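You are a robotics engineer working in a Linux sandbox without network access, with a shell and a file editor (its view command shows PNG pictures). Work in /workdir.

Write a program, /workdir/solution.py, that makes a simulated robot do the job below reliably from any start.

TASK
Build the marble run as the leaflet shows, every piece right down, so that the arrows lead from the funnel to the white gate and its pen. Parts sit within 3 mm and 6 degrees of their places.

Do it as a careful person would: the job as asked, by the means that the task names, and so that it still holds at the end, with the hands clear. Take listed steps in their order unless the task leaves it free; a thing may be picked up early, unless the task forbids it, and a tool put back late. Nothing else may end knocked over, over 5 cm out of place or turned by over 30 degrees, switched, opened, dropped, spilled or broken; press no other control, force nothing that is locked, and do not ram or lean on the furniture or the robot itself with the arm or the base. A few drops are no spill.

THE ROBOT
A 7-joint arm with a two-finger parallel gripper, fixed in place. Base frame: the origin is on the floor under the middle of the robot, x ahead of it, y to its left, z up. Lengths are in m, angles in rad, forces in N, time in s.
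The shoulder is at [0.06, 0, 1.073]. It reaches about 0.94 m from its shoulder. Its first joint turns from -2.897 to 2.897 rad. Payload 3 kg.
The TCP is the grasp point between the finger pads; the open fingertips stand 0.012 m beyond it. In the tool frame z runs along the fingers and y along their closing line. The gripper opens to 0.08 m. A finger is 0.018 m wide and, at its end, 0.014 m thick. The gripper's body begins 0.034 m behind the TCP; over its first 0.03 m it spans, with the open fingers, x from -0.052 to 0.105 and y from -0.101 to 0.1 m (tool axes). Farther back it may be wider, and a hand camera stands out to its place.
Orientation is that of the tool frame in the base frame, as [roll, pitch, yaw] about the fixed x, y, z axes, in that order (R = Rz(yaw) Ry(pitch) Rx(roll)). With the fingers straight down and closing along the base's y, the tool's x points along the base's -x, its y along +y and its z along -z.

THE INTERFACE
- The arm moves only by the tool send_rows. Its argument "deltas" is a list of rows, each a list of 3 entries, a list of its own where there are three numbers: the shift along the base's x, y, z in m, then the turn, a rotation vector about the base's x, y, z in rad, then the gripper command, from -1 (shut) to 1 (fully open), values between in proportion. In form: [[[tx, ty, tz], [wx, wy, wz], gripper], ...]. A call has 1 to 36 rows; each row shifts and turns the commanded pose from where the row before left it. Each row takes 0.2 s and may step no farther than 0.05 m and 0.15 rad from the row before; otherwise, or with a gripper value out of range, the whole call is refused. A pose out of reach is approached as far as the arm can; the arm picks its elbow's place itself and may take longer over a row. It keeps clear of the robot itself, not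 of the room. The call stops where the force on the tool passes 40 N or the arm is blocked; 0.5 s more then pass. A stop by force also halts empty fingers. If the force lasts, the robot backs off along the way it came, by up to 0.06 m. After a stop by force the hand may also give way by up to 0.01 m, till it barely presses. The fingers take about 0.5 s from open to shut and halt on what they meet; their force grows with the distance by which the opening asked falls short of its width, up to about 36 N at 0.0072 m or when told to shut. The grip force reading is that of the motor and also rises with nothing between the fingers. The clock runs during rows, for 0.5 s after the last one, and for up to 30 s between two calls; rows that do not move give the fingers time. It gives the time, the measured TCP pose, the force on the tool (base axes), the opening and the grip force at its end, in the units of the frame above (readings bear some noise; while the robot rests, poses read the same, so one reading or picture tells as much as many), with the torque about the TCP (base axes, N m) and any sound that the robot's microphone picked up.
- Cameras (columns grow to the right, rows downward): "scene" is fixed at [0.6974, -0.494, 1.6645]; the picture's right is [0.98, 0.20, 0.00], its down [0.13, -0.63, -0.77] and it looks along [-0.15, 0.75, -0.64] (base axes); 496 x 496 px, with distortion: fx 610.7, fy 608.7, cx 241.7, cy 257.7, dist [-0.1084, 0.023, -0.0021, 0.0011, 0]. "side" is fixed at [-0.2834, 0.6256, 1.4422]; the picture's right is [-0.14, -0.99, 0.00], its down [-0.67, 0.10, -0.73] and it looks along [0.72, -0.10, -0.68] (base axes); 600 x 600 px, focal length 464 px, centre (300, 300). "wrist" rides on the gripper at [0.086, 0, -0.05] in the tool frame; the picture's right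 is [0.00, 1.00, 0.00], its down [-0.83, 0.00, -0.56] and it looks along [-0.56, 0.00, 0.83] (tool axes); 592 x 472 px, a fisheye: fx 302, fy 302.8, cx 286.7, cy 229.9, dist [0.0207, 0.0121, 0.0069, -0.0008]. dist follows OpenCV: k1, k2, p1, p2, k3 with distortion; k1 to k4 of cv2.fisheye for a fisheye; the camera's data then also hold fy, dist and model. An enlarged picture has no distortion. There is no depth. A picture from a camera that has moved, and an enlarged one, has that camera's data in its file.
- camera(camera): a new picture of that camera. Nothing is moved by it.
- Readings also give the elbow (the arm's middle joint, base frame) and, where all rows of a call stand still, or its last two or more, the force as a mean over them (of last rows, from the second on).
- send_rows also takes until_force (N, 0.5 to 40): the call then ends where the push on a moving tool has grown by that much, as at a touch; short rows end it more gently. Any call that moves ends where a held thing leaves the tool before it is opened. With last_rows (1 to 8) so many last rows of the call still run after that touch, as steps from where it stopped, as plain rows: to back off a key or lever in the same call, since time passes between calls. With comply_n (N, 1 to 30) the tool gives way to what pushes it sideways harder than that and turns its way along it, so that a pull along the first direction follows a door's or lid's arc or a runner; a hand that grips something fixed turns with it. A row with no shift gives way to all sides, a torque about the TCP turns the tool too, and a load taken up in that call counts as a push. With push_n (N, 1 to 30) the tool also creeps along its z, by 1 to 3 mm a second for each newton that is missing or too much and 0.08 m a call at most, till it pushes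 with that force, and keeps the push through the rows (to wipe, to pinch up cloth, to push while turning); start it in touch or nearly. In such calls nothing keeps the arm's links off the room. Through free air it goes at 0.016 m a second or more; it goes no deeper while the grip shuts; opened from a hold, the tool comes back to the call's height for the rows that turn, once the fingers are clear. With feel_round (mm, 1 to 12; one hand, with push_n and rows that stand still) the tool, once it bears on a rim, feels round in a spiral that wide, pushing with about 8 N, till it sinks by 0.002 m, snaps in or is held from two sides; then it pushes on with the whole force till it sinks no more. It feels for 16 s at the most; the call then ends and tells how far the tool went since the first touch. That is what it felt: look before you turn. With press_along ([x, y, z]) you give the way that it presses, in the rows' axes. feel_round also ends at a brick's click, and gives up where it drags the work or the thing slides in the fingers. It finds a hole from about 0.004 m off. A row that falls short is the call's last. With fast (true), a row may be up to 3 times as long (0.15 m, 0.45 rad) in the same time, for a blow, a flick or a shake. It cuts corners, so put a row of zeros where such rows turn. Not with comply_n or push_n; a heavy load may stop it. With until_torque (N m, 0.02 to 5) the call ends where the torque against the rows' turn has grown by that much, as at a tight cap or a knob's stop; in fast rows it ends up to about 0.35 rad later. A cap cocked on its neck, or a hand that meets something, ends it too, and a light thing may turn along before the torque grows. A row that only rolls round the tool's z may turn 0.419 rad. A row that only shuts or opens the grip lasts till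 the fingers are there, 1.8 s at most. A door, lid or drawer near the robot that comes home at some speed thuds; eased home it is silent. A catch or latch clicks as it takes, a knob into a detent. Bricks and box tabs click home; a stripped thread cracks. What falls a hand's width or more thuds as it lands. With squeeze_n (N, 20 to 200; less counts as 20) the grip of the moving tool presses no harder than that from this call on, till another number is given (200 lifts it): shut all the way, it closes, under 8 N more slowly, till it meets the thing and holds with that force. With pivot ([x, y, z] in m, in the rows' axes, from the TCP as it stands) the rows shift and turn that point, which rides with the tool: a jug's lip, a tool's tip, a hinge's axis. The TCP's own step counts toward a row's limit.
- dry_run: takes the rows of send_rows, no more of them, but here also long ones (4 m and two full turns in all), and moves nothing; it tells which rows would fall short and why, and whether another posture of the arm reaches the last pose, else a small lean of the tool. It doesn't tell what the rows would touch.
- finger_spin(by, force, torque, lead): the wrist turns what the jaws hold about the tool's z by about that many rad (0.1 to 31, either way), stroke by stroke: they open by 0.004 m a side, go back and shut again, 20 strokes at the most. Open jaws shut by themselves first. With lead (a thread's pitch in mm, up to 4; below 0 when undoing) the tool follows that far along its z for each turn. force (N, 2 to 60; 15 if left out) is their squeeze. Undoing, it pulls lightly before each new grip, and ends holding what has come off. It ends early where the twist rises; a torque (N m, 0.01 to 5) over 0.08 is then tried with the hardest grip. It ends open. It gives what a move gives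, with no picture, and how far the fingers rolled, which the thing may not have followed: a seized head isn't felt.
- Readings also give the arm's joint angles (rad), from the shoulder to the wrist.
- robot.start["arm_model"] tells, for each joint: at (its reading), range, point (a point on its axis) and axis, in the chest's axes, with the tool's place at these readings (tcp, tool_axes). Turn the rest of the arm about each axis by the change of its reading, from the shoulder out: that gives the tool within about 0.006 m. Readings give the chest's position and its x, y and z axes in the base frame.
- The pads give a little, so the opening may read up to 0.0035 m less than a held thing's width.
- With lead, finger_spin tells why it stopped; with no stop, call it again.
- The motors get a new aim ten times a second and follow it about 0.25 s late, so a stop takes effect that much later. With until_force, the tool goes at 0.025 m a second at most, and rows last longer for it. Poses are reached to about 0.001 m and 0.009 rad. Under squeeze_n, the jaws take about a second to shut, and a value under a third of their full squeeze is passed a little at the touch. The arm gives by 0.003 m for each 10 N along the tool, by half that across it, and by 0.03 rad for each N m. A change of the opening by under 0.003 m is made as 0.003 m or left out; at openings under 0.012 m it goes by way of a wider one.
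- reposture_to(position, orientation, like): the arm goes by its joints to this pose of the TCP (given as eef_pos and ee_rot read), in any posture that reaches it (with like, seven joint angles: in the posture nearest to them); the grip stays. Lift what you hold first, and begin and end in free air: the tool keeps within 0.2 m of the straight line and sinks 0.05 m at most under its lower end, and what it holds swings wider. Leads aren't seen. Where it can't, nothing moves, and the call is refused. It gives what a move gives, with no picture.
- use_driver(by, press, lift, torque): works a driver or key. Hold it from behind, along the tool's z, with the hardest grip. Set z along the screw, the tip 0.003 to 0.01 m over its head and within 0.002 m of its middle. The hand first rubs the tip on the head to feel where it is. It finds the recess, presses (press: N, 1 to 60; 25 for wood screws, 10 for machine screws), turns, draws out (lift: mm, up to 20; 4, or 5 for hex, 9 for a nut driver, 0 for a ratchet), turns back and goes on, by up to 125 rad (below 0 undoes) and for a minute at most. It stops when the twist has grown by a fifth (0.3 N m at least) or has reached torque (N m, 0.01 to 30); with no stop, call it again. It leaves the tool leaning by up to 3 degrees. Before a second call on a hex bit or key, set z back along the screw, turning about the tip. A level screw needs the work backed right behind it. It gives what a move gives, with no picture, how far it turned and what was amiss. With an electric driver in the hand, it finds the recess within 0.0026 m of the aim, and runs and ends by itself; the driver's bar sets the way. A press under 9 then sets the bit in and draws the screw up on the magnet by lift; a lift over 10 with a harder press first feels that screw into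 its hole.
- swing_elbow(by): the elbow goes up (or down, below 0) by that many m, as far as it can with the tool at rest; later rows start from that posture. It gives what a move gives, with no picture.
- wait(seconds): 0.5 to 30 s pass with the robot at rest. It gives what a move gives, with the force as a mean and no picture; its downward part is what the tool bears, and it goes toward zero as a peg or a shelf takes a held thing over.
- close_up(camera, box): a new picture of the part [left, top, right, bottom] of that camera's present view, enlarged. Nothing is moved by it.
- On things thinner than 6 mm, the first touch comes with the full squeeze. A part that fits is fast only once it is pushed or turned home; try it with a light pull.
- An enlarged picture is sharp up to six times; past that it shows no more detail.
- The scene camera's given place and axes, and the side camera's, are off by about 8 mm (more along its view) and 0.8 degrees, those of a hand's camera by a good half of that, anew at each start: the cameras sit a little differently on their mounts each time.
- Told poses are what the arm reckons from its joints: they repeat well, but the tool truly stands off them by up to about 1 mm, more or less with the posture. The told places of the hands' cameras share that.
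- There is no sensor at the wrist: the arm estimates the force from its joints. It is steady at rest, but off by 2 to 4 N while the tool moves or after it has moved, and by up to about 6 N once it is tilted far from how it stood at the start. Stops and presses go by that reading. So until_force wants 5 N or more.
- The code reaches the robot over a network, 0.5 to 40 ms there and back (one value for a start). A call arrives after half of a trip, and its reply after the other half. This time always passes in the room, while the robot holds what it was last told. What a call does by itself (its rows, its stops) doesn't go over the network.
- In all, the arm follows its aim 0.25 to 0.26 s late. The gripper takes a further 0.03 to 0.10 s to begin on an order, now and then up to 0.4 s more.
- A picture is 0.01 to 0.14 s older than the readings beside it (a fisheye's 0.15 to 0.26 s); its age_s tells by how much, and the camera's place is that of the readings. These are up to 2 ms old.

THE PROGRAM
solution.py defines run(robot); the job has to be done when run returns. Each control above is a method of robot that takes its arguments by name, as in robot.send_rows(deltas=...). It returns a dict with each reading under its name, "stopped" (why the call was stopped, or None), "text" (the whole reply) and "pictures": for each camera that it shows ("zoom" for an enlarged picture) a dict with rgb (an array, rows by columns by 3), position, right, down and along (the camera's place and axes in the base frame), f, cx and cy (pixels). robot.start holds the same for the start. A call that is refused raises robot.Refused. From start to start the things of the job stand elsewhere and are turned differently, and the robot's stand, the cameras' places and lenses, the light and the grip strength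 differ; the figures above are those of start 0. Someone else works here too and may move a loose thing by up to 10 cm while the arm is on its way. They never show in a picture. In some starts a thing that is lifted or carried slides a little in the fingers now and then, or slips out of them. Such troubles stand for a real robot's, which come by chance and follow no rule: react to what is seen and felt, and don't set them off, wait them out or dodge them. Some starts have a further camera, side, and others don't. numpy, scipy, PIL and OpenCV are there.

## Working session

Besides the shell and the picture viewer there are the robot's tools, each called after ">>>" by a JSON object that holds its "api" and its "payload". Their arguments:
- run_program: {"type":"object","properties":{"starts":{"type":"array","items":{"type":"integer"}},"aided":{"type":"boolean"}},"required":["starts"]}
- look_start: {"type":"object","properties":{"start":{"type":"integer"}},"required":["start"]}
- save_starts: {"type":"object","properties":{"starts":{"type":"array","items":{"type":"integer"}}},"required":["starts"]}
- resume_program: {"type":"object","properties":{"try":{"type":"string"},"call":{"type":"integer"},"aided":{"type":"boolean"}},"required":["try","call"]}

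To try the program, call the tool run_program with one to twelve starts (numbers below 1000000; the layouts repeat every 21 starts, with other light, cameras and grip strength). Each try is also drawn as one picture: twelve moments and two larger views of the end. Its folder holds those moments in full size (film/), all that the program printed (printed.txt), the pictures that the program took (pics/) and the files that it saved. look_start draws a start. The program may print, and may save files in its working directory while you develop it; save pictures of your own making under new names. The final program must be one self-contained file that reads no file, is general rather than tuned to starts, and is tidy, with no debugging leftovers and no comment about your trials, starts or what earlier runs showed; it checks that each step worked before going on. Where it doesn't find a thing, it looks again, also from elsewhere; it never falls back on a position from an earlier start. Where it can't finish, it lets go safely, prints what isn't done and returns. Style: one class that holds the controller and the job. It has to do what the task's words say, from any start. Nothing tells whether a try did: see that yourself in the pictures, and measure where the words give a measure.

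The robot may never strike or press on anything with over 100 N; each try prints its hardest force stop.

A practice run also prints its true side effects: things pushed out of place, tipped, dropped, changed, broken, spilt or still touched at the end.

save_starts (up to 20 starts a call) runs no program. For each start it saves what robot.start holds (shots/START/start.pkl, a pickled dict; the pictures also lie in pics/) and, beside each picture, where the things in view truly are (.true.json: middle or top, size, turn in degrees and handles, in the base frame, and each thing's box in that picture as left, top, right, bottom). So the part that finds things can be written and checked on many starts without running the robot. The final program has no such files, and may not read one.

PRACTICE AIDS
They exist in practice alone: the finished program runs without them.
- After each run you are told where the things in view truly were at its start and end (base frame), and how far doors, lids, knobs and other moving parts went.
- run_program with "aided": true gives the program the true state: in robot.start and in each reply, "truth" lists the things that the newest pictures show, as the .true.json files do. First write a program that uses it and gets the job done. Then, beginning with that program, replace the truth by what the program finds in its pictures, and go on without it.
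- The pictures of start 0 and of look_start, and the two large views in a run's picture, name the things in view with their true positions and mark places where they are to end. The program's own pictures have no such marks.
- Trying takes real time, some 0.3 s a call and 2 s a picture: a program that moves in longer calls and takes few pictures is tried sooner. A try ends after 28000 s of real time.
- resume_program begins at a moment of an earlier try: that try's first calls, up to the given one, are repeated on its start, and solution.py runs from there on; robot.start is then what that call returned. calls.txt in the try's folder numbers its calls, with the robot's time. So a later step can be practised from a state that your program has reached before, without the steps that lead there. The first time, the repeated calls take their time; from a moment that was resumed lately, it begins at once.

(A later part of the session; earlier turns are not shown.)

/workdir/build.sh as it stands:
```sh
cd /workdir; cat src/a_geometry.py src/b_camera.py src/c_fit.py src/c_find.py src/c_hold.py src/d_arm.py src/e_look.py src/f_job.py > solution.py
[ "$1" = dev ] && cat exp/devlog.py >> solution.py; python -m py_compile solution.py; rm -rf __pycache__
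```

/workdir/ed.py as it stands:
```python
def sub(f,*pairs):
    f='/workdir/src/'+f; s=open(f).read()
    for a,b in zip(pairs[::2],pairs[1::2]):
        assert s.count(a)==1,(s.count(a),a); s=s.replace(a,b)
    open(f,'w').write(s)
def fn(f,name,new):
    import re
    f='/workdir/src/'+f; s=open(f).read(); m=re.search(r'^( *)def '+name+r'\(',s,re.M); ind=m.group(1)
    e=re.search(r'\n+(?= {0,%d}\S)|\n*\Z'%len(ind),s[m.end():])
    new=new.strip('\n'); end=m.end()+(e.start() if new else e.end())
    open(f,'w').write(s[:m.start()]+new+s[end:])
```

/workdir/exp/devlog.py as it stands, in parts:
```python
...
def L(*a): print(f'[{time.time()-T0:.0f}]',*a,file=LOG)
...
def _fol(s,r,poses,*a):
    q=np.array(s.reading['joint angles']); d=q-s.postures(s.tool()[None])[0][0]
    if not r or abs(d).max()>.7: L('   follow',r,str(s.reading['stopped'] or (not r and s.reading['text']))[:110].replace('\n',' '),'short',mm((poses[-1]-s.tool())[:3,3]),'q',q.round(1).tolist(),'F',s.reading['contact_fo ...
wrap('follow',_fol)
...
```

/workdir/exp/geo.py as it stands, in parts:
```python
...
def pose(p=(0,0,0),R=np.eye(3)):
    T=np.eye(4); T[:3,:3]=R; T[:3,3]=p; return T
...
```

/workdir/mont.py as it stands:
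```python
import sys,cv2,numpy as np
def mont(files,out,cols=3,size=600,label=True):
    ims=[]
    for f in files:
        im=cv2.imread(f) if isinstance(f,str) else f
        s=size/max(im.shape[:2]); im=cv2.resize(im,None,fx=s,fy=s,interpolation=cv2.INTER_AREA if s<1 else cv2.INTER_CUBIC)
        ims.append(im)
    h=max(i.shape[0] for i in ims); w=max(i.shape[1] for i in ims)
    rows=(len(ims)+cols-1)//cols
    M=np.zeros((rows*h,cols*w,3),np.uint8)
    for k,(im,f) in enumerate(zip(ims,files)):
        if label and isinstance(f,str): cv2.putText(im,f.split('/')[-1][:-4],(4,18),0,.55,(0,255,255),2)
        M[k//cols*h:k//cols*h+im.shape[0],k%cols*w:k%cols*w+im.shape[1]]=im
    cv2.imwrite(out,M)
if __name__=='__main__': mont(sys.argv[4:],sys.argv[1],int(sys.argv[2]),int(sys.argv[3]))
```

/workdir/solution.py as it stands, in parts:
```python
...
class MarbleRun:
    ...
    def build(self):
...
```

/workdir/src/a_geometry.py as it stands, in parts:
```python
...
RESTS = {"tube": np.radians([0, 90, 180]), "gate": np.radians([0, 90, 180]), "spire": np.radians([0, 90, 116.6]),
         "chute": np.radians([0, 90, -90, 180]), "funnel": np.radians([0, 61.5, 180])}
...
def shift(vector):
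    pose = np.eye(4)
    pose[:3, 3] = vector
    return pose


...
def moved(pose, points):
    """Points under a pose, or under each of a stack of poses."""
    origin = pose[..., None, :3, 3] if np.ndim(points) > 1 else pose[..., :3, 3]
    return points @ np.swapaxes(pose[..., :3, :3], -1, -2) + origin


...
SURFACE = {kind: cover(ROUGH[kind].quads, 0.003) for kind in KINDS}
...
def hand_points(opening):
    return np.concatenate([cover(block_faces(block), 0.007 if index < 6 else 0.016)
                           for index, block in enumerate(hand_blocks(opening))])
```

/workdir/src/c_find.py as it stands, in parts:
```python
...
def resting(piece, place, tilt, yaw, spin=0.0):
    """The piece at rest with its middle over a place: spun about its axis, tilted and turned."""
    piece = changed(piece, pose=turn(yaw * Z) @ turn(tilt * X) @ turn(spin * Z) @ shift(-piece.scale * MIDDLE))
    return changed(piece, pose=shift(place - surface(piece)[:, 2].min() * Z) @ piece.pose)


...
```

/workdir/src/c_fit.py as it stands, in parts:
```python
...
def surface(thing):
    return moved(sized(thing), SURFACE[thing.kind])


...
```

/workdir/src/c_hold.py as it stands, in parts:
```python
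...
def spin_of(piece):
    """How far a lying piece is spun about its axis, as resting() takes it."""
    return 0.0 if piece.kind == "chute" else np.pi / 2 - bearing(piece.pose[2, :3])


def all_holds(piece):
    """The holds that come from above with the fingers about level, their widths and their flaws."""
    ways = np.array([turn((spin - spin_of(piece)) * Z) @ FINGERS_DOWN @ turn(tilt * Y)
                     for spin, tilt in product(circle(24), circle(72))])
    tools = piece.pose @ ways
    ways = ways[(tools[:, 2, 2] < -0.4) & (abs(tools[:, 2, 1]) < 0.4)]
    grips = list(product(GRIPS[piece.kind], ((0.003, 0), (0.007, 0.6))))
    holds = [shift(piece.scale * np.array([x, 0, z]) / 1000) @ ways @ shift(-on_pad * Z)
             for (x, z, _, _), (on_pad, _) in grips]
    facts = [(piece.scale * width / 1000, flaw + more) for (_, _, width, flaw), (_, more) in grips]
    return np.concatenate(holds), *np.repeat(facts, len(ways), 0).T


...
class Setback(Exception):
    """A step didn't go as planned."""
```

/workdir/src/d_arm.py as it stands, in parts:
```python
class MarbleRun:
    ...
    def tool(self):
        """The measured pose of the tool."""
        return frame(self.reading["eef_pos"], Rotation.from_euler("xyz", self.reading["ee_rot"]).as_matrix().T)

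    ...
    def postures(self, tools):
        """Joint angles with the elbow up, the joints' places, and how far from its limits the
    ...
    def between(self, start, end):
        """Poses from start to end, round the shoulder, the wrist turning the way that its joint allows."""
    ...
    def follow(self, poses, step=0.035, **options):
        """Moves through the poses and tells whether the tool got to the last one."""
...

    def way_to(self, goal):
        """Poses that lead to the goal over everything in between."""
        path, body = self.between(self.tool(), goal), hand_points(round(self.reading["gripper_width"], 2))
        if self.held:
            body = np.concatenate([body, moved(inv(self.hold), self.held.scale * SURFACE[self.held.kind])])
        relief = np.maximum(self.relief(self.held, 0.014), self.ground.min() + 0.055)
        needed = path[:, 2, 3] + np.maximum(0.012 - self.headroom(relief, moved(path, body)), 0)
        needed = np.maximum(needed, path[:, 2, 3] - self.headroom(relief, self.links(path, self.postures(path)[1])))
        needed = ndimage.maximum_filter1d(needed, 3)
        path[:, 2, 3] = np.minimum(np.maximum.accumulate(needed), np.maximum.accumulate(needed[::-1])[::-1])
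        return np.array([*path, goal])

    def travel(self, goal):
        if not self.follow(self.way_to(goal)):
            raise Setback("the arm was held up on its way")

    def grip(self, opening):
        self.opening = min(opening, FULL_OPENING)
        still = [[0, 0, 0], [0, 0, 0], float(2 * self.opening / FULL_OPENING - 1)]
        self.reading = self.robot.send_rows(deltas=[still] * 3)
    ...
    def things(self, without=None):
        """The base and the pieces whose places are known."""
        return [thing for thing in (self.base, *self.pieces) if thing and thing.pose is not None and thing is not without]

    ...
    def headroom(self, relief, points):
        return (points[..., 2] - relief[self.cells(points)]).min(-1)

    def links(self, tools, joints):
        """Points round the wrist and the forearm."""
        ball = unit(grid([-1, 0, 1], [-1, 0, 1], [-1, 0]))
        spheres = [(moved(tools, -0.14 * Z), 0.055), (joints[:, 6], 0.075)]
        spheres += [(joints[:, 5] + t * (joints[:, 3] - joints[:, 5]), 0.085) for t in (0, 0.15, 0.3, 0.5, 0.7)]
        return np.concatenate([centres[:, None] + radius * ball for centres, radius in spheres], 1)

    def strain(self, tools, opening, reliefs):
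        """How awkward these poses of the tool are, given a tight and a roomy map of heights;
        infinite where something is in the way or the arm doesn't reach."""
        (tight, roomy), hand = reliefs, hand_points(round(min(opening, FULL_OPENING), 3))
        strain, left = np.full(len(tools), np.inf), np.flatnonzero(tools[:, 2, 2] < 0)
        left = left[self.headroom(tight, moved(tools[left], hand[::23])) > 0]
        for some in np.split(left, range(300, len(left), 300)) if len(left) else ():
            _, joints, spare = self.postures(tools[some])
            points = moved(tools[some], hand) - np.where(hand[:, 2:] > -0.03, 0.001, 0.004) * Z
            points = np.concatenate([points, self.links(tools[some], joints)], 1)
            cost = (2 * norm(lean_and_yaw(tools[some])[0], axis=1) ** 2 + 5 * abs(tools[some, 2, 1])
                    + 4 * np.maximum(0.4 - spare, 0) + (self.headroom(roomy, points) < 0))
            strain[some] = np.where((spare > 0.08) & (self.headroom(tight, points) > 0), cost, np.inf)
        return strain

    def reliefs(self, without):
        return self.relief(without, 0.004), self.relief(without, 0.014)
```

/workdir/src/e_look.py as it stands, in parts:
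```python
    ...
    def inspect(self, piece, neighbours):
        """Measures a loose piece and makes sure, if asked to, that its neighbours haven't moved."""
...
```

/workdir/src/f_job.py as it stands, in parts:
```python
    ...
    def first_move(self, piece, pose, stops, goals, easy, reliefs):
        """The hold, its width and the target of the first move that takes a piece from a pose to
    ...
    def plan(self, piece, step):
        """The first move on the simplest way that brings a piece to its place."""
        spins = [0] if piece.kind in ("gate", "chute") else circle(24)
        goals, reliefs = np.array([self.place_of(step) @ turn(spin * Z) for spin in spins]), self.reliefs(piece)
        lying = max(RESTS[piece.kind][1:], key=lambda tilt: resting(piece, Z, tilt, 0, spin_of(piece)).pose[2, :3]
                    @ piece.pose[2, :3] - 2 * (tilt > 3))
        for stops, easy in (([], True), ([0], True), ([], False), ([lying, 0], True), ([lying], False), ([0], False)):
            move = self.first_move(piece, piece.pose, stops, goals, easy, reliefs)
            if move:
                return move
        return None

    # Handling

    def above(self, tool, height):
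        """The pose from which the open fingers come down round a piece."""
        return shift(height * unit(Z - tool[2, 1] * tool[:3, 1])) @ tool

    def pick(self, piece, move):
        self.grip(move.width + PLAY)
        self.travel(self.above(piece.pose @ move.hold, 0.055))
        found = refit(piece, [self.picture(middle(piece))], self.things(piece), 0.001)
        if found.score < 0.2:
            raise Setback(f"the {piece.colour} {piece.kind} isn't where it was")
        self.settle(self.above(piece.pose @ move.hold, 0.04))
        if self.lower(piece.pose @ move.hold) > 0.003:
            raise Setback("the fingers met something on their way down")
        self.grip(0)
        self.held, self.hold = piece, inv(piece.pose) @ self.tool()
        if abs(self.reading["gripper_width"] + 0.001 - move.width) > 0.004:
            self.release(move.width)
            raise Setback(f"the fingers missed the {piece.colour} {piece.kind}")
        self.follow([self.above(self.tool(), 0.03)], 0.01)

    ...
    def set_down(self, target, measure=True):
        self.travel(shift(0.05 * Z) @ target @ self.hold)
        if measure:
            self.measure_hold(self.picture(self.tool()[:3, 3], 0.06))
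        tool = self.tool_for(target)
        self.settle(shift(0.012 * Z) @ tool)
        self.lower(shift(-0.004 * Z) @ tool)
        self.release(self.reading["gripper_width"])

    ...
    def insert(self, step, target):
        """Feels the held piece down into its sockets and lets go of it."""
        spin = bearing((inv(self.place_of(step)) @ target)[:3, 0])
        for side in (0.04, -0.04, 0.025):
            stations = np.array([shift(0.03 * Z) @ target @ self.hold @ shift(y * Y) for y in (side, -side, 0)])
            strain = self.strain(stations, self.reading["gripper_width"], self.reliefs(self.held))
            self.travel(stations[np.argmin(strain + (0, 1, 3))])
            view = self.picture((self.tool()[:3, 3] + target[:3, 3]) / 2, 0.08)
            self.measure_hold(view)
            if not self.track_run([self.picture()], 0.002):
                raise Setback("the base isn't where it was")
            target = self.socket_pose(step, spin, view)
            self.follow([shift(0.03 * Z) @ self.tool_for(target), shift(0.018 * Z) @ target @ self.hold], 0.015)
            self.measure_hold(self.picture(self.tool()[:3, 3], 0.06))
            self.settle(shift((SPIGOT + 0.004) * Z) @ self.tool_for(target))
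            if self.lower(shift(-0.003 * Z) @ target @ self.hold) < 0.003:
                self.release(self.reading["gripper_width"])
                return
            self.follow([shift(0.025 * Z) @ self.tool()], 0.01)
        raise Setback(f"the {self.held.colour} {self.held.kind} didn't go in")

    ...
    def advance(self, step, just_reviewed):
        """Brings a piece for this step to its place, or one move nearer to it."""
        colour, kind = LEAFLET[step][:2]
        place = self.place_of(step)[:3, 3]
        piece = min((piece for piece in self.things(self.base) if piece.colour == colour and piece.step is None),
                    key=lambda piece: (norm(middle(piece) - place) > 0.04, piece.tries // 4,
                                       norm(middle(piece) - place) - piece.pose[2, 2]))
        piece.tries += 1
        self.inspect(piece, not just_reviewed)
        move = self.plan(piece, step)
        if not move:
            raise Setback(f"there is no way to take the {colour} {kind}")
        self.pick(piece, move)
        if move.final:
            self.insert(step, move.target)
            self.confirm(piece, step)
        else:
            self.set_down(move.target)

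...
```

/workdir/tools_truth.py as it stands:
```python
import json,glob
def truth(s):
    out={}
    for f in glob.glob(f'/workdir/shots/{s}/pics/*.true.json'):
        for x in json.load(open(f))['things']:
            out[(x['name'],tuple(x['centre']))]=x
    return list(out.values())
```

```bash
cd /workdir && sed -i "2s#.*#exec(compile(''.join(open(f'/workdir/src/{_f}.py').read() for _f in 'a_geometry b_camera c_fit c_find c_hold d_arm e_look f_job'.split()),'/workdir/solution.py','exec'))#" dev.py; export OMP_NUM_THREADS=1 OPENBLAS_NUM_THREADS=1; timeout 570 python exp/p1.py 2>&1 | tail -30
```

```text
1 16s white [13, 15] [ 0 38] 0s; yellow [14, 15] [ 1 38] 1s; teal [15, 15] [ 0 27] 1s;
0 22s white [15, 15] [-1 34] 0s; blue park0 [40, -50] [ 0 46] 1s; !way-0.08 red park0 [-21, -25] [-52  45] 2s; green park0 [-18, -20] [52 43] 2s; orange [15, 15] [ 1 23] 0s;
2 16s blue [16, 15] [ 0 35] 1s; blue [17, 15] [ 0 35] 1s; teal [16, 15] [ 1 24] 1s; yellow [-4, 85] [ 0 32] 0s;
3 18s blue [19, 20] [-1 46] 0s; red park0 [13, 15] [-57  38] 2s; teal [-15, -15] [ 0 26] 1s;
multiprocessing/pool.py:48: UserWarning: Gimbal lock detected. Setting third angle to zero since it is not possible to uniquely determine all angles.
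  return list(map(*args))
4 27s white [-14, -15] [ 0 36] 0s; blue park90 [-20, -20] [ 0 32] 2s; blue park0 [-15, 75] [ 0 45] 1s; green park0 [1, 0] [55 46] 2s; yellow [-15, -15] [ 1 36] 1s; teal park117 [25, 23] [ 0 17] 3s; teal [42, -75] [ 0 24] 0s; purple park0 [-1, 0] [55 46] 2s;
5 19s blue [14, 15] [ 0 37] 1s; white park90 [21, 20] [-1 33] 2s; white park0 [40, -50] [-1 42] 1s; yellow [-15, 90] [ 2 34] 0s;
10 19s blue [16, 15] [ 0 33] 1s; blue [13, 10] [ 0 33] 1s; red park0 [-12, -15] [-17  23] 3s; yellow [-16, -15] [-1 33] 1s; teal [15, 15] [ 1 24] 1s; purple [-15, -15] [-1 22] 0s;
9 25s blue [-14, -15] [ 1 38] 1s; white [14, 15] [ 1 38] 0s; green park0 [0, 0] [-59  40] 2s; yellow [-14, -15] [ 1 38] 1s; yellow park0 [45, -45] [ 0 37] 1s; teal park117 [-5, -3] [ 0 17] 3s; teal [-32, 85] [ 0 21] 0s; yellow park0 [45, -45] [ 0 37] 1s;
11 20s white park0 [-30, 60] [-2 32] 1s; !way-0.02 !way-0.43 red park0 [27, 30] [-52  35] 2s; red [15, 15] [ 1 22] 0s; green [16, 15] [-17  23] 0s; purple [12, 15] [ 1 22] 0s;
13 19s blue [16, 15] [ 1 35] 1s; white park90 [19, 20] [ 1 31] 2s; white park0 [-30, 60] [ 1 34] 1s; !way-1.00 white [15, 15] [-1 35] 0s; teal [41, -75] [ 0 24] 0s; yellow [-16, 85] [ 2 33] 0s;
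15 25s blue [15, 15] [ 0 38] 1s; white [22, 20] [-1 44] 0s; red park0 [45, -45] [58 39] 1s; yellow [20, 20] [ 1 38] 1s; yellow [14, 15] [ 1 38] 1s; teal [-20, -20] [ 1 27] 1s; purple park0 [10, 10] [-59  40] 2s; yellow park90 [-10, -10] [ 0 17] 2s; yellow park0 [-35, 55] [ 0 37] 1s;
17 23s blue [20, 20] [ 1 36] 1s; white [21, 20] [-1 36] 0s; blue park90 [25, 25] [ 0 32] 2s; blue park0 [45, -45] [ 0 35] 1s; blue [-15, -15] [-1 36] 1s; yellow park0 [-33, 55] [ 0 35] 1s; yellow [-15, -15] [ 0 36] 1s;
20 20s blue [15, 15] [ 1 35] 1s; blue park90 [-10, -10] [ 0 32] 2s; blue park0 [40, -50] [ 0 43] 1s; blue [15, 15] [ 1 35] 1s; white [21, 20] [ 1 35] 0s; blue [-15, 85] [ 2 33] 0s; !way-0.04 red [-12, -15] [-18  24] 0s; teal [15, 15] [ 0 25] 1s; purple [-16, -15] [-1 23] 0s;
```

```bash
cd /workdir && python - <<'E'
from ed import *
sub('d_arm.py','4 * np.maximum(0.4 - spare, 0)','5 * np.maximum(0.28 - spare, 0)')
E
sh build.sh dev
```

```text
(no output)
```

>>> {"api": "run_program", "payload": {"starts": [1]}}

```text
start 1: the program ran to its end; ended at 511 s after 313 calls; force stops 0; side effects: none; picture: runs/009_start1/film.png
truly, at the start (base frame, m): marble run base middle [0.448, 0.392, 0.765], turned -44.0 degrees; blue marble tube middle [0.236, 0.704, 0.778], turned -137.0 degrees; blue marble tube middle [0.26, 0.562, 0.778], turned 88.0 degrees; white marble gate middle [0.457, 0.191, 0.778], turned -104.0 degrees; blue marble tube middle [0.144, 0.574, 0.778], turned 47.0 degrees; red marble chute middle [0.676, 0.402, 0.776], turned 111.0 degrees; green marble chute middle [0.387, 0.652, 0.778], turned 135.0 degrees; yellow marble tube middle [0.531, 0.149, 0.778], turned 66.0 degrees; orange marble chute middle [0.577, 0.505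, 0.776], turned -130.0 degrees; yellow marble tube middle [0.427, 0.264, 0.778], turned -158.0 degrees; purple marble chute middle [0.778, 0.171, 0.776], turned -47.0 degrees; teal marble spire middle [0.359, 0.329, 0.781], turned -16.0 degrees; yellow marble tube middle [0.595, 0.254, 0.778], turned -67.0 degrees; pink marble funnel middle [0.656, 0.18, 0.777], turned 178.0 degrees
truly, at the end (base frame, m): marble run base middle [0.449, 0.394, 0.765], turned -45.0 degrees; blue marble tube middle [0.236, 0.704, 0.778], turned -137.0 degrees; blue marble tube middle [0.386, 0.496, 0.79], turned -146.0 degrees; white marble gate middle [0.485, 0.142, 0.766], turned -144.0 degrees; blue marble tube middle [0.469, 0.414, 0.79], turned -38.0 degrees; red marble chute middle [0.676, 0.403, 0.776], turned 111.0 degrees; green marble chute middle [0.387, 0.652, 0.778], turned 135.0 degrees; yellow marble tube middle [0.531, 0.149, 0.778], turned 66.0 degrees; orange marble chute middle [0.577, 0.505, 0.776], turned -130.0 degrees; yellow marble tube middle [0.428, 0.264, 0.778], turned -158.0 degrees; purple marble chute middle [0.778, 0.171, 0.776], turned -47.0 degrees; teal marble spire middle [0.359, 0.329, 0.781], turned -16.0 degrees; yellow marble tube middle [0.595, 0.254, 0.778], turned -67.0 degrees; pink marble funnel middle [0.656, 0.18, 0.777], turned 178.0 degrees; blue work board middle [0.453, 0.397, 0.752], turned -44.0 degrees; marble run leaflet middle [0.48, 0.85, 0.882], turned -37.0 degrees
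Setback: the blue tube didn't go in.
Setback: the white gate isn't in the hand.
Setback: there is no way to take the white gate.
Setback: there is no way to take the white gate.
Setback: there is no way to take the white gate.
Setback: the arm was held up on its way.
Setback: the arm was held up on its way.
Setback: the arm was held up on its way.
Setback: the arm was held up on its way.
Setback: the arm was held up on its way.
Setback: the arm was held up on its way.
Not done: the white gate of storey 1.
Not done: the blue tube of storey 2.
Not done: the red chute of storey 2.
Not done: the green chute of storey 3.
Not done: the yellow tube of storey 3.
Not done: the orange chute of storey 4.
Not done: the yellow tube of storey 4.
Not done: the teal spire of storey 5.
Not done: the purple chute of storey 5.
Not done: the yellow tube of storey 6.
Not done: the pink funnel of storey 7.
```

```bash
cd /workdir && cut -c1-230 runs/009_start1/log.txt | awk '/measure_hold/{n++; if(n%3)next} {print}' | head -120
```

```text
[73] SURVEY seat (-0.6 -2.8 6.2) (2.6 -3.6 -1.5) scale 1.0518 base (447.8 391.0 765.1) (-44.0) missing []
[86]    refit inspect blue 0.80 (0.1 -0.6 0.5)(0.6 1.2 -4.6) [19, 21]
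[86]    refit inspect blue 0.81 (-0.0 0.5 -0.1)(0.7 0.3 -9.7) [19, 21]
[87] PLAN 0 blue tube (260.6 561.4 779.8) tilt 0 final hold (0.0 0.0 37.7) leans (0.2 0.0) clock 102.4
[90]    refit pick blue 0.80 (-0.6 0.1 0.0)(0.1 -0.3 5.2) [22]
[93]   lower (-0.5) xy (-0.0 0.5)
[95]   grip 0.0338 28.1
[99]    refit measure_hold blue 0.86 (-0.0 -0.0 0.0)(-0.0 0.0 1.0) [23]
[100]   track True (0.6 0.7 -0.8)(0.0 -0.1 0.1) 0.65
[102]    refit measure_hold blue 0.86 (-0.0 -0.0 -0.0)(0.0 0.0 3.8) [25]
[108]    follow False stopped in row 5: the force on the tool changed by as much as was asked; the commanded pose now lies on the ro short (-0.5 -0.3 -3.7) q [1.0, 0.6, -0.0, 2.1, 0.0, 0.5, 0.0] F [-0.7, 0.5, 1.3]
[108]   lower (3.7) xy (0.5 0.3)
[112]    refit measure_hold blue 0.80 (-0.0 0.0 -0.0)(0.0 -0.0 -0.4) [26]
[113]   track True (0.2 0.2 0.6)(0.0 0.0 -0.2) 0.69
[115]    refit measure_hold blue 0.83 (0.0 0.0 0.0)(-0.0 -0.0 2.4) [28]
[120]    follow False stopped in row 4: the force on the tool changed by as much as was asked; the commanded pose now lies on the ro short (-0.3 -0.3 -3.1) q [1.0, 0.6, -0.0, 2.1, 0.0, 0.5, 0.1] F [0.2, 0.2, 1.8]
[120]   lower (3.1) xy (0.3 0.3)
[123]    refit measure_hold blue 0.84 (0.0 0.0 0.0)(0.0 -0.0 0.6) [29]
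[124]   track True (0.3 -0.1 -0.4)(-0.0 -0.1 -0.1) 0.62
[126]    refit measure_hold blue 0.81 (0.0 0.0 -0.0)(-0.0 -0.1 5.5) [31]
[132]    follow False stopped in row 5: the force on the tool changed by as much as was asked; the commanded pose now lies on the ro short (-0.2 0.0 -4.0) q [1.0, 0.6, -0.0, 2.1, 0.0, 0.5, 0.3] F [-2.0, -0.2, 0.0]
[132]   lower (4.0) xy (0.2 -0.0)
[134] SETBACK the blue tube didn't go in pic 31 ['_run_module_as_main', '_run_code', '<module>', 'run', 'build', 'advance', 'insert']
[143]    follow False stopped in row 4: the force on the tool changed by as much as was asked; the commanded pose now lies on the ro short (0.4 -0.6 -4.2) q [1.1, 0.7, 0.1, 1.9, -0.2, 0.6, -0.2] F [0.5, -0.6, 1.9]
[143]   lower (4.2) xy (-0.4 0.6)
[154]    follow True False short (0.5 -0.0 0.3) q [0.8, 0.7, 0.7, 1.6, -0.7, 0.5, -2.7] F [-0.6, 0.7, 0.3]
[166]   track True (-0.3 -0.4 0.9)(0.0 0.0 -0.1) 0.59
[166]    refit review blue 0.74 (0.3 -0.1 0.3)(0.0 0.3 0.2) [35, 34, 38]
[166]    refit review blue 0.75 (0.4 -0.2 0.1)(0.4 1.0 2.1) [36, 37, 35, 34, 38]
[166]    refit review white 0.59 (0.6 0.2 -0.0)(-0.5 0.2 -1.0) [38, 37, 39]
[166]    refit review blue 0.78 (0.1 0.3 -0.2)(-1.6 -1.7 -1.3) [36, 34, 37, 33, 38]
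[166]    refit review red 0.64 (-0.0 0.7 -0.4)(-0.4 0.0 -0.0) [33, 32, 34, 37]
[166]    refit review green 0.62 (-0.3 0.5 -0.0)(0.9 -0.1 0.3) [34, 35, 37, 36, 33]
[167]    refit review yellow 0.71 (0.6 0.8 -0.7)(0.7 -0.8 0.2) [38, 39, 37, 34]
[167]    refit review orange 0.61 (-0.7 0.1 0.2)(-0.1 -0.0 0.2) [33, 34, 37, 38, 32]
[167]    refit review yellow 0.67 (0.5 0.2 -0.2)(-0.2 -0.3 -0.2) [38, 39, 37, 34]
[167]    refit review teal 0.70 (0.3 0.1 -0.6)(1.2 -0.1 -0.2) [37, 38, 39]
[167]    refit review purple 0.63 (0.9 0.4 -0.4)(1.8 -1.6 0.4) [32, 39, 33, 38]
[167]    refit review yellow 0.68 (0.2 0.0 0.0)(-0.4 -0.2 -0.7) [38, 37, 33, 39]
[167]    refit review pink 0.64 (0.5 0.3 0.1)(0.1 0.1 0.8) [38, 39, 32, 33, 34]
[167] SURVEY seat (-0.6 -2.8 6.2) (2.6 -3.6 -1.5) scale 1.0518 base (448.5 391.5 765.3) (-44.4) missing []
[175]    refit inspect blue 0.80 (-0.2 -0.3 0.1)(-0.4 -0.3 -0.1) [41, 43]
[175]    refit inspect blue 0.81 (-0.0 0.1 -0.0)(0.5 0.3 -2.4) [41, 43]
[176] PLAN 0 blue tube (274.2 584.4 780.0) tilt 0 final hold (-0.3 0.0 37.7) leans (4.8 5.0) clock 198.2
[180]    refit pick blue 0.86 (0.5 0.0 -0.2)(-0.1 -0.4 1.6) [44]
[183]   lower (-0.0) xy (0.8 -0.5)
[185]   grip 0.0333 28.2
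[192]    refit measure_hold blue 0.90 (-0.0 0.0 -0.0)(-0.0 0.0 -1.5) [45]
[193]   track True (-0.3 0.4 -0.6)(0.0 0.0 -0.0) 0.71
[195]    refit measure_hold blue 0.89 (-0.0 -0.0 0.0)(0.0 -0.0 0.8) [47]
[200]    follow False stopped in row 5: the force on the tool changed by as much as was asked; the commanded pose now lies on the ro short (0.2 0.3 -3.8) q [0.7, 0.6, 0.3, 2.1, -0.1, 0.5, -1.1] F [-0.6, 0.5, 0.5]
[200]   lower (3.8) xy (-0.2 -0.3)
[204]    refit measure_hold blue 0.87 (0.0 0.1 -0.0)(-0.0 0.0 -2.7) [48]
[205]   track True (-0.1 -0.0 0.3)(-0.0 -0.0 0.0) 0.76
[207]    refit measure_hold blue 0.88 (0.0 -0.0 0.0)(0.0 0.0 2.4) [50]
[211]   lower (2.9) xy (-0.5 0.4)
[219]   track True (-0.5 0.1 -0.0)(0.0 0.1 0.1) 0.64
[219]    refit confirm blue 0.76 (-0.7 -0.2 0.4)(-0.1 0.0 6.5) [52, 54]
[219]    refit confirm blue 0.74 (-0.0 -0.1 0.1)(-0.0 -0.0 5.2) [52, 54]
[219]   seated 0 blue True (-0.6 0.1 0.4)(-0.1 -0.2 -168.2)
[225]    refit inspect blue 0.77 (0.0 -0.6 -0.1)(-0.5 1.0 12.5) [56, 58]
[225]    refit inspect blue 0.82 (-0.0 0.0 -0.0)(0.7 0.2 2.4) [56, 58]
[226] PLAN 1 blue tube (143.8 573.2 779.3) tilt 0 final hold (0.0 0.0 37.7) leans (0.2 0.0) clock 249.1
[229]    refit pick blue 0.79 (-0.4 -0.3 1.2)(0.1 0.1 1.9) [59]
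[230]   lower (-0.1) xy (0.2 0.4)
[232]   grip 0.0339 27.9
[237]    refit measure_hold blue 0.80 (-0.0 0.0 -0.0)(-0.0 0.1 2.6) [60]
[238]   track True (0.5 0.4 -0.4)(-0.0 -0.0 0.1) 0.70
[240]    refit measure_hold blue 0.71 (0.1 0.0 -0.0)(0.0 0.0 4.1) [62]
[246]    follow False stopped in row 4: the force on the tool changed by as much as was asked; the commanded pose now lies on the ro short (-0.5 -0.7 -3.6) q [0.8, 0.5, -0.0, 2.1, 0.0, 0.5, 0.1] F [-0.4, 0.5, 1.2]
[246]   lower (3.6) xy (0.5 0.7)
[250]    refit measure_hold blue 0.68 (-0.1 -0.0 0.0)(0.0 0.0 0.8) [63]
[250]   track True (0.6 1.0 0.4)(-0.0 -0.0 -0.3) 0.62
[252]    refit measure_hold blue 0.87 (0.0 0.0 -0.0)(-0.1 -0.1 5.9) [65]
[257]    follow False stopped in row 4: the force on the tool changed by as much as was asked; the commanded pose now lies on the ro short (-0.3 0.3 -2.9) q [0.9, 0.5, -0.1, 2.1, 0.1, 0.5, 0.3] F [-0.6, 0.5, 0.1]
[257]   lower (2.9) xy (0.3 -0.3)
[264]   track True (0.1 -0.6 -0.3)(-0.1 0.0 -0.2) 0.63
[264]    refit confirm blue 0.86 (-0.1 -0.2 0.2)(-0.1 0.2 -3.9) [67, 69]
[264]    refit confirm blue 0.86 (0.0 0.1 -0.0)(0.3 0.1 -0.1) [67, 69]
[264]   seated 1 blue True (0.1 0.2 0.3)(0.1 0.2 -3.8)
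[270]    refit inspect white 0.72 (0.1 0.8 -1.5)(-0.1 0.5 -3.8) [71, 73]
[270]    refit inspect white 0.77 (-0.0 -0.1 -0.1)(0.4 0.1 -0.1) [71, 73]
[271] PLAN 2 white gate (456.2 191.2 779.5) tilt 0 final hold (-0.5 -0.0 37.7) leans (10.2 10.0) clock 292.0
[274]    refit pick white 0.72 (0.3 -0.2 0.1)(-0.3 -0.1 -0.9) [74]
[276]   lower (1.0) xy (0.4 0.4)
[278]   grip 0.0336 27.9
[283] SETBACK the white gate isn't in the hand pic 74 ['run', 'build', 'advance', 'insert', 'travel', 'follow', 'check_grip']
[303]    follow True False short (-0.4 -0.1 0.5) q [0.7, 0.6, -0.7, 1.6, 0.2, 1.3, -0.6] F [0.0, 1.1, 0.4]
[304]   track True (0.4 0.1 0.1)(0.0 0.1 0.2) 0.62
[304]    refit review blue 0.75 (0.1 -0.1 -0.2)(0.1 0.2 -0.2) [78, 77, 80]
[304]    refit review blue 0.78 (-0.1 -0.7 -0.9)(-0.6 -0.7 0.4) [77, 81, 80, 79]
[304]    refit review blue 0.70 (-0.7 -0.3 -0.8)(-0.0 0.6 -0.1) [77, 80, 81, 78, 79]
[304]    refit review red 0.62 (0.3 0.4 -0.3)(0.1 -0.4 0.2) [76, 77, 82, 80, 79]
[305]    refit review green 0.64 (0.2 0.0 -0.3)(0.5 -0.2 -0.0) [77, 78, 80, 79, 76]
[305]    refit review yellow 0.73 (0.7 0.2 -0.8)(-0.5 -0.8 1.1) [76, 81, 82, 77, 80]
[305]    refit review orange 0.59 (-0.4 -0.1 0.2)(-0.5 -0.0 0.1) [77, 76, 81, 82, 79]
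[305]    refit review yellow 0.71 (0.4 -0.0 -0.3)(0.4 -0.2 -0.6) [81, 82, 76, 75, 80]
[305]    refit review teal 0.68 (0.2 0.0 -0.5)(-0.1 -0.6 -0.1) [81, 80, 77, 79, 78]
[305]    refit review purple 0.60 (0.9 0.3 -0.1)(1.2 -1.3 0.4) [75, 82, 76, 81, 80]
[305]    refit review yellow 0.73 (0.4 -0.0 -0.9)(0.1 -0.5 0.6) [81, 80, 76, 82, 77]
[306]    refit review pink 0.63 (0.9 -0.2 -0.2)(0.2 -0.3 0.1) [82, 76, 81, 80]
[307] SURVEY seat (-0.6 -2.8 6.2) (2.6 -3.6 -1.5) scale 1.0518 base (449.2 393.0 764.9) (-44.6) missing []
[318]    refit inspect white 0.75 (-0.0 0.1 -0.7)(4.4 -5.4 0.7) [84, 86]
[319]    refit inspect white 0.75 (0.0 0.0 -0.0)(0.2 -0.2 0.1) [84, 86]
[319] PLAN none 2 white
[319] SETBACK there is no way to take the white gate pic 86 ['_run_module_as_main', '_run_code', '<module>', 'run', 'build', 'advance']
[341]   track True (-0.1 -0.0 0.1)(0.0 0.1 0.0) 0.62
[341]    refit review blue 0.74 (0.4 -0.4 -0.0)(0.8 0.3 0.1) [90, 89, 92]
[341]    refit review blue 0.75 (-0.1 -1.1 -1.0)(-1.2 -0.2 -0.8) [89, 93, 92, 91]
[342]    refit review white 0.54 (0.3 -0.3 0.6)(-0.6 0.3 -0.3) [93, 94, 88, 87, 92]
[342]    refit review blue 0.69 (-0.6 -0.1 -0.6)(-0.3 0.8 -0.1) [89, 92, 93, 90, 91]
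[342]    refit review red 0.61 (0.1 0.4 -0.2)(-0.1 -0.2 0.1) [88, 89, 94, 92, 91]
[342]    refit review green 0.65 (0.3 0.1 -0.7)(0.5 -0.3 0.0) [89, 90, 92, 88, 93]
[342]    refit review yellow 0.73 (0.6 0.2 -0.7)(-0.7 -0.9 1.3) [88, 93, 94, 89, 92]
[342]    refit review orange 0.62 (-0.6 -0.2 0.6)(-0.3 0.4 0.1) [89, 88, 93, 91]
[342]    refit review yellow 0.70 (0.4 -0.2 -0.1)(0.4 -0.2 -0.1) [93, 94, 88, 87, 92]
[343]    refit review teal 0.67 (0.1 -0.1 -0.9)(0.0 -0.7 -0.7) [93, 92, 89, 91, 90]
[343]    refit review purple 0.60 (0.9 0.1 -0.2)(1.6 -1.6 0.4) [87, 94, 88, 93, 92]
[343]    refit review yellow 0.73 (0.6 -0.3 -0.8)(-0.7 -0.7 -0.7) [93, 92, 88, 94, 89]
[343]    refit review pink 0.65 (0.6 -0.0 0.0)(0.3 -0.0 0.5) [94, 88, 87, 93, 92]
```

```bash
cd /workdir && grep -E "follow|SETB" runs/009_start1/log.txt | tail -17 | cut -c1-260 | head -9; tail -3 runs/009_start1/calls.txt | cut -c1-300; cd runs/009_start1; python ../../mont.py /tmp/a.png 4 440 v023.jpg v025.jpg v084.jpg v086.jpg; ls *.pkl
```

```text
[400]    follow False clock: 479.9 eef_pos: [0.5656, 0.4447, 0.9992] ee_rot: [3.14, -0.504, -0.208] contact_force: [-0.2, 1.1, 1.6]  short (-155.7 127.3 -1.0) q [2.9, -1.2, -1.6, 1.8, -1.7, 1.6, -1.4] F [-0.2, 1.1, 1.6]
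[400] SETBACK the arm was held up on its way pic 116 ['run', 'build', 'review', 'sweep', 'glance', 'aim_camera', 'travel']
[401]    follow True False short (-0.3 0.7 0.4) q [2.9, -1.1, -1.5, 1.8, -1.6, 1.6, -1.4] F [-0.4, -0.4, 0.6]
[403]    follow True False short (-0.1 -0.1 -0.2) q [2.6, -1.3, -1.7, 1.4, -1.8, 1.4, -1.8] F [-0.2, 1.1, 1.3]
[405]    follow True False short (0.5 0.1 -0.1) q [2.6, -1.2, -1.5, 1.9, -1.7, 1.4, -1.7] F [-0.7, 0.4, 0.9]
[407]    follow False clock: 490.3 eef_pos: [0.5039, 0.4987, 0.9986] ee_rot: [3.138, -0.504, 0.272] contact_force: [-0.5, -0.1, -0.2 short (-92.2 66.9 -0.4) q [2.9, -1.2, -1.5, 1.9, -1.7, 1.4, -1.7] F [-0.5, -0.1, -0.2]
[407] SETBACK the arm was held up on its way pic 118 ['run', 'build', 'review', 'sweep', 'glance', 'aim_camera', 'travel']
[407]    follow True False short (-0.1 0.4 0.1) q [2.9, -1.2, -1.5, 1.9, -1.7, 1.4, -1.8] F [-2.3, 2.0, 0.4]
[409]    follow True False short (-0.8 0.4 -0.6) q [2.5, -1.4, -1.6, 1.5, -1.7, 1.2, -2.3] F [-1.7, 1.0, 1.4]
311 508.8 s send_rows
312 508.9 s camera
313 510.7 s send_rows
state017.pkl
state039.pkl
state082.pkl
state086.pkl
state094.pkl
state098.pkl
state106.pkl
state110.pkl
state122.pkl
views.pkl
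```

View /tmp/a.png

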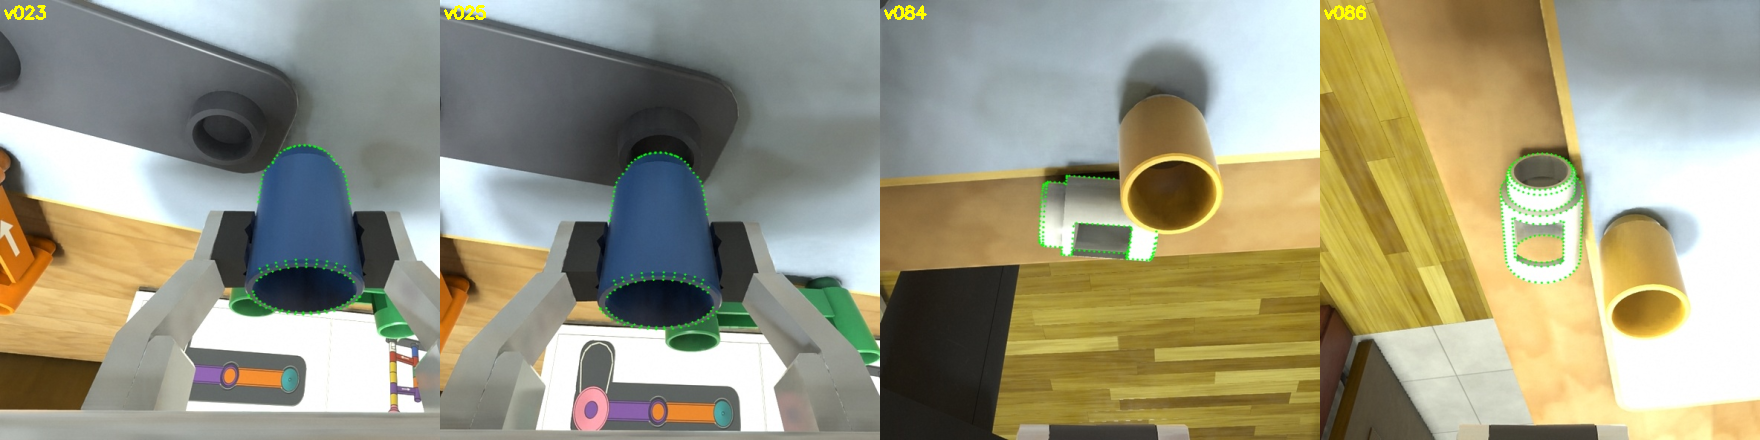

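```bash
cd /workdir && python - <<'E'
from ed import *
fn('d_arm.py','lower','''
    def lower(self, pose, beyond=0.0):
        """Goes gently down to a pose, or that much beyond it, but stops at a touch. Tells how far
        above the pose the tool then is."""
        self.follow([shift(-beyond * Z) @ pose], 0.004, until_force=8)
        return self.tool()[2, 3] - pose[2, 3]
''')
fn('d_arm.py','way_to','''
    def way_to(self, goal):
        """Poses that lead to the goal over everything in between, no higher than that takes."""
        path, body = self.between(self.tool(), goal), hand_points(round(self.reading["gripper_width"], 2))
        relief = self.relief(self.held, 0.016)
        if self.held:
            body = np.concatenate([body, moved(inv(self.hold), self.held.scale * SURFACE[self.held.kind])])
        else:
            relief = np.maximum(relief, self.ground.min() + 0.055)
        spare = np.minimum(self.headroom(relief, moved(path, body)) - 0.012,
                           self.headroom(relief, self.links(path, self.postures(path)[1])))
        heights = path[:, 2, 3]
        needed = np.maximum(ndimage.maximum_filter1d(heights - spare, 3), heights.min() if self.held else heights)
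        path[:, 2, 3] = np.minimum(np.maximum.accumulate(needed), np.maximum.accumulate(needed[::-1])[::-1])
        return np.array([*path, goal])
''')
fn('d_arm.py','travel','''
    def travel(self, goal):
        if abs(self.reading["joint angles"][2]) > 0.4:
            self.reading = self.robot.swing_elbow(by=0.3)
        if not self.follow(self.way_to(goal), 0.018 if self.held else 0.04):
            raise Setback("the arm was held up on its way")
''')
sub('f_job.py','self.lower(shift(-0.004 * Z) @ tool)','self.lower(tool, 0.004)','self.lower(shift(-0.003 * Z) @ target @ self.hold)','self.lower(target @ self.hold, 0.003)','self.above(self.tool(), 0.03)','self.above(self.tool(), 0.02)','''        if not move:
            raise Setback(f"there is no way to take the {colour} {kind}")
''','''        if not move:
            piece, move = self.make_room(piece)
''','''    # Handling
''','''    def make_room(self, piece):
        """A loose piece that is next to this one, and a move that takes it away."""
        loose = [other for other in self.things(piece)[1:] if other.step is None]
        gaps = [cKDTree(surface(piece)).query(surface(other))[0].min() for other in loose]
        for other in (loose[index] for index in np.argsort(gaps) if gaps[index] < 0.1):
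            self.inspect(other, False)
            tilt = min(RESTS[other.kind], key=lambda tilt: off_rest(other, tilt))
            move = self.first_move(other, other.pose, [tilt], None, False, self.reliefs(other))
            if move:
                return other, move
        raise Setback(f"there is no way to take the {piece.colour} {piece.kind}")

    # Handling
''','''max(RESTS[piece.kind][1:], key=lambda tilt: resting(piece, Z, tilt, 0, spin_of(piece)).pose[2, :3]
                    @ piece.pose[2, :3] - 2 * (tilt > 3))''','''min((tilt for tilt in RESTS[piece.kind] if 0 < abs(tilt) < 3), key=lambda tilt: off_rest(piece, tilt))''')
sub('c_hold.py','def all_holds','''def off_rest(piece, tilt):
    """About how far (rad) the piece is from resting at that tilt."""
    return norm(resting(piece, Z, tilt, 0, spin_of(piece)).pose[2, :3] - piece.pose[2, :3])


def all_holds''')
s=open('exp/devlog.py').read()
s=s.replace("if not r or abs(d).max()>.7: L(","if (not r and 'as was asked' not in str(s.reading['stopped'])) or abs(d).max()>.9: L(").replace("(not r and s.reading['text'])","(not r and 'reach')").replace("limit=9","limit=7")
open('exp/devlog.py','w').write(s)
E
cat > lg.py <<'E'
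# compact view of run logs: python lg.py 010 [start]
import sys,glob,re
def nums(t): return [float(x) for x in re.findall(r'-?\d+\.\d+',t)]
brief='-b' in sys.argv; A=[a for a in sys.argv[1:] if a!='-b']
for f in sorted(glob.glob(f'/workdir/runs/{A[0]}_start{A[1] if len(A)>1 else "*"}/log.txt'),key=lambda f:int(f.split('start')[1].split('/')[0])):
    print('==',f.split('/')[3]); cur=''; odd=False; lo={}; worst=[0,0]
    def flush():
        global cur,odd
        if cur and (odd or not brief): print(cur)
        cur=''; odd=False
    for l in open(f):
        t=l.split(None,1)[1].strip() if l[0]=='[' else l.rstrip(); w=t.split()
        if not w: continue
        if w[0]=='refit':
            n=nums(t); k=w[1][:4]; lo[k]=min(lo.get(k,1),n[0]) if k!='meas' else 1
            if k=='meas': c=lo['_']=lo.get('_',0)+1; 
            if k=='meas' and c%3==0: lo['hold']=min(lo.get('hold',1),n[0])
            if k=='meas' and c%3==2: continue
            if (k!='revi' and max(map(abs,n[1:4]))>2.5) or n[0]<.4: cur+=f' <{k} {w[2]} {n[0]} {max(map(abs,n[1:4]))} {t[t.rindex("["):]}>'; odd=True
        elif w[0]=='PLAN':
            flush(); cur=t if w[1]=='none' else f"{w[1]} {w[2]} t{w[8]} {'fin' if 'final' in t else 'park'} {t[t.index('leans')+6:t.index('clock')]}"; odd='final' not in t or int(w[8])>20
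        elif w[0]=='lower': n=nums(t); cur+=f' L{n[0]}'; odd|=abs(n[0])>2.5
        elif w[0]=='grip': cur+=f' w{float(w[1])*1e3:.1f}'
        elif w[0]=='track':
            n=nums(t); lo['track']=min(lo.get('track',1),n[-1])
            if max(map(abs,n[:3]))>2.5 or w[1]!='True': cur+=' <'+t+'>'; odd=True
        elif w[0]=='seated':
            n=nums(t); d=sum(x*x for x in n[:3])**.5; cur+=f' seat{n[:3]}'+(f' yaw{n[5]}' if w[2] in('white','red','green','orange','purple') else '')+('' if w[3]=='True' else ' NOT'); odd|=w[3]!='True'; worst[0]=max(worst[0],round(d,1))
            if w[2]=='white': worst[1]=n[5]
        elif w[0]=='SURVEY': flush(); (brief and t.endswith('[]')) or print('SURVEY',t[t.index('scale'):])
        else: flush(); print(l.strip()[:200].replace("'",''))
    flush(); print('   min',*[f'{k} {v}' for k,v in lo.items() if k not in('_','meas')],'worst',worst)
E
sh build.sh dev
```

```text
(no output)
```

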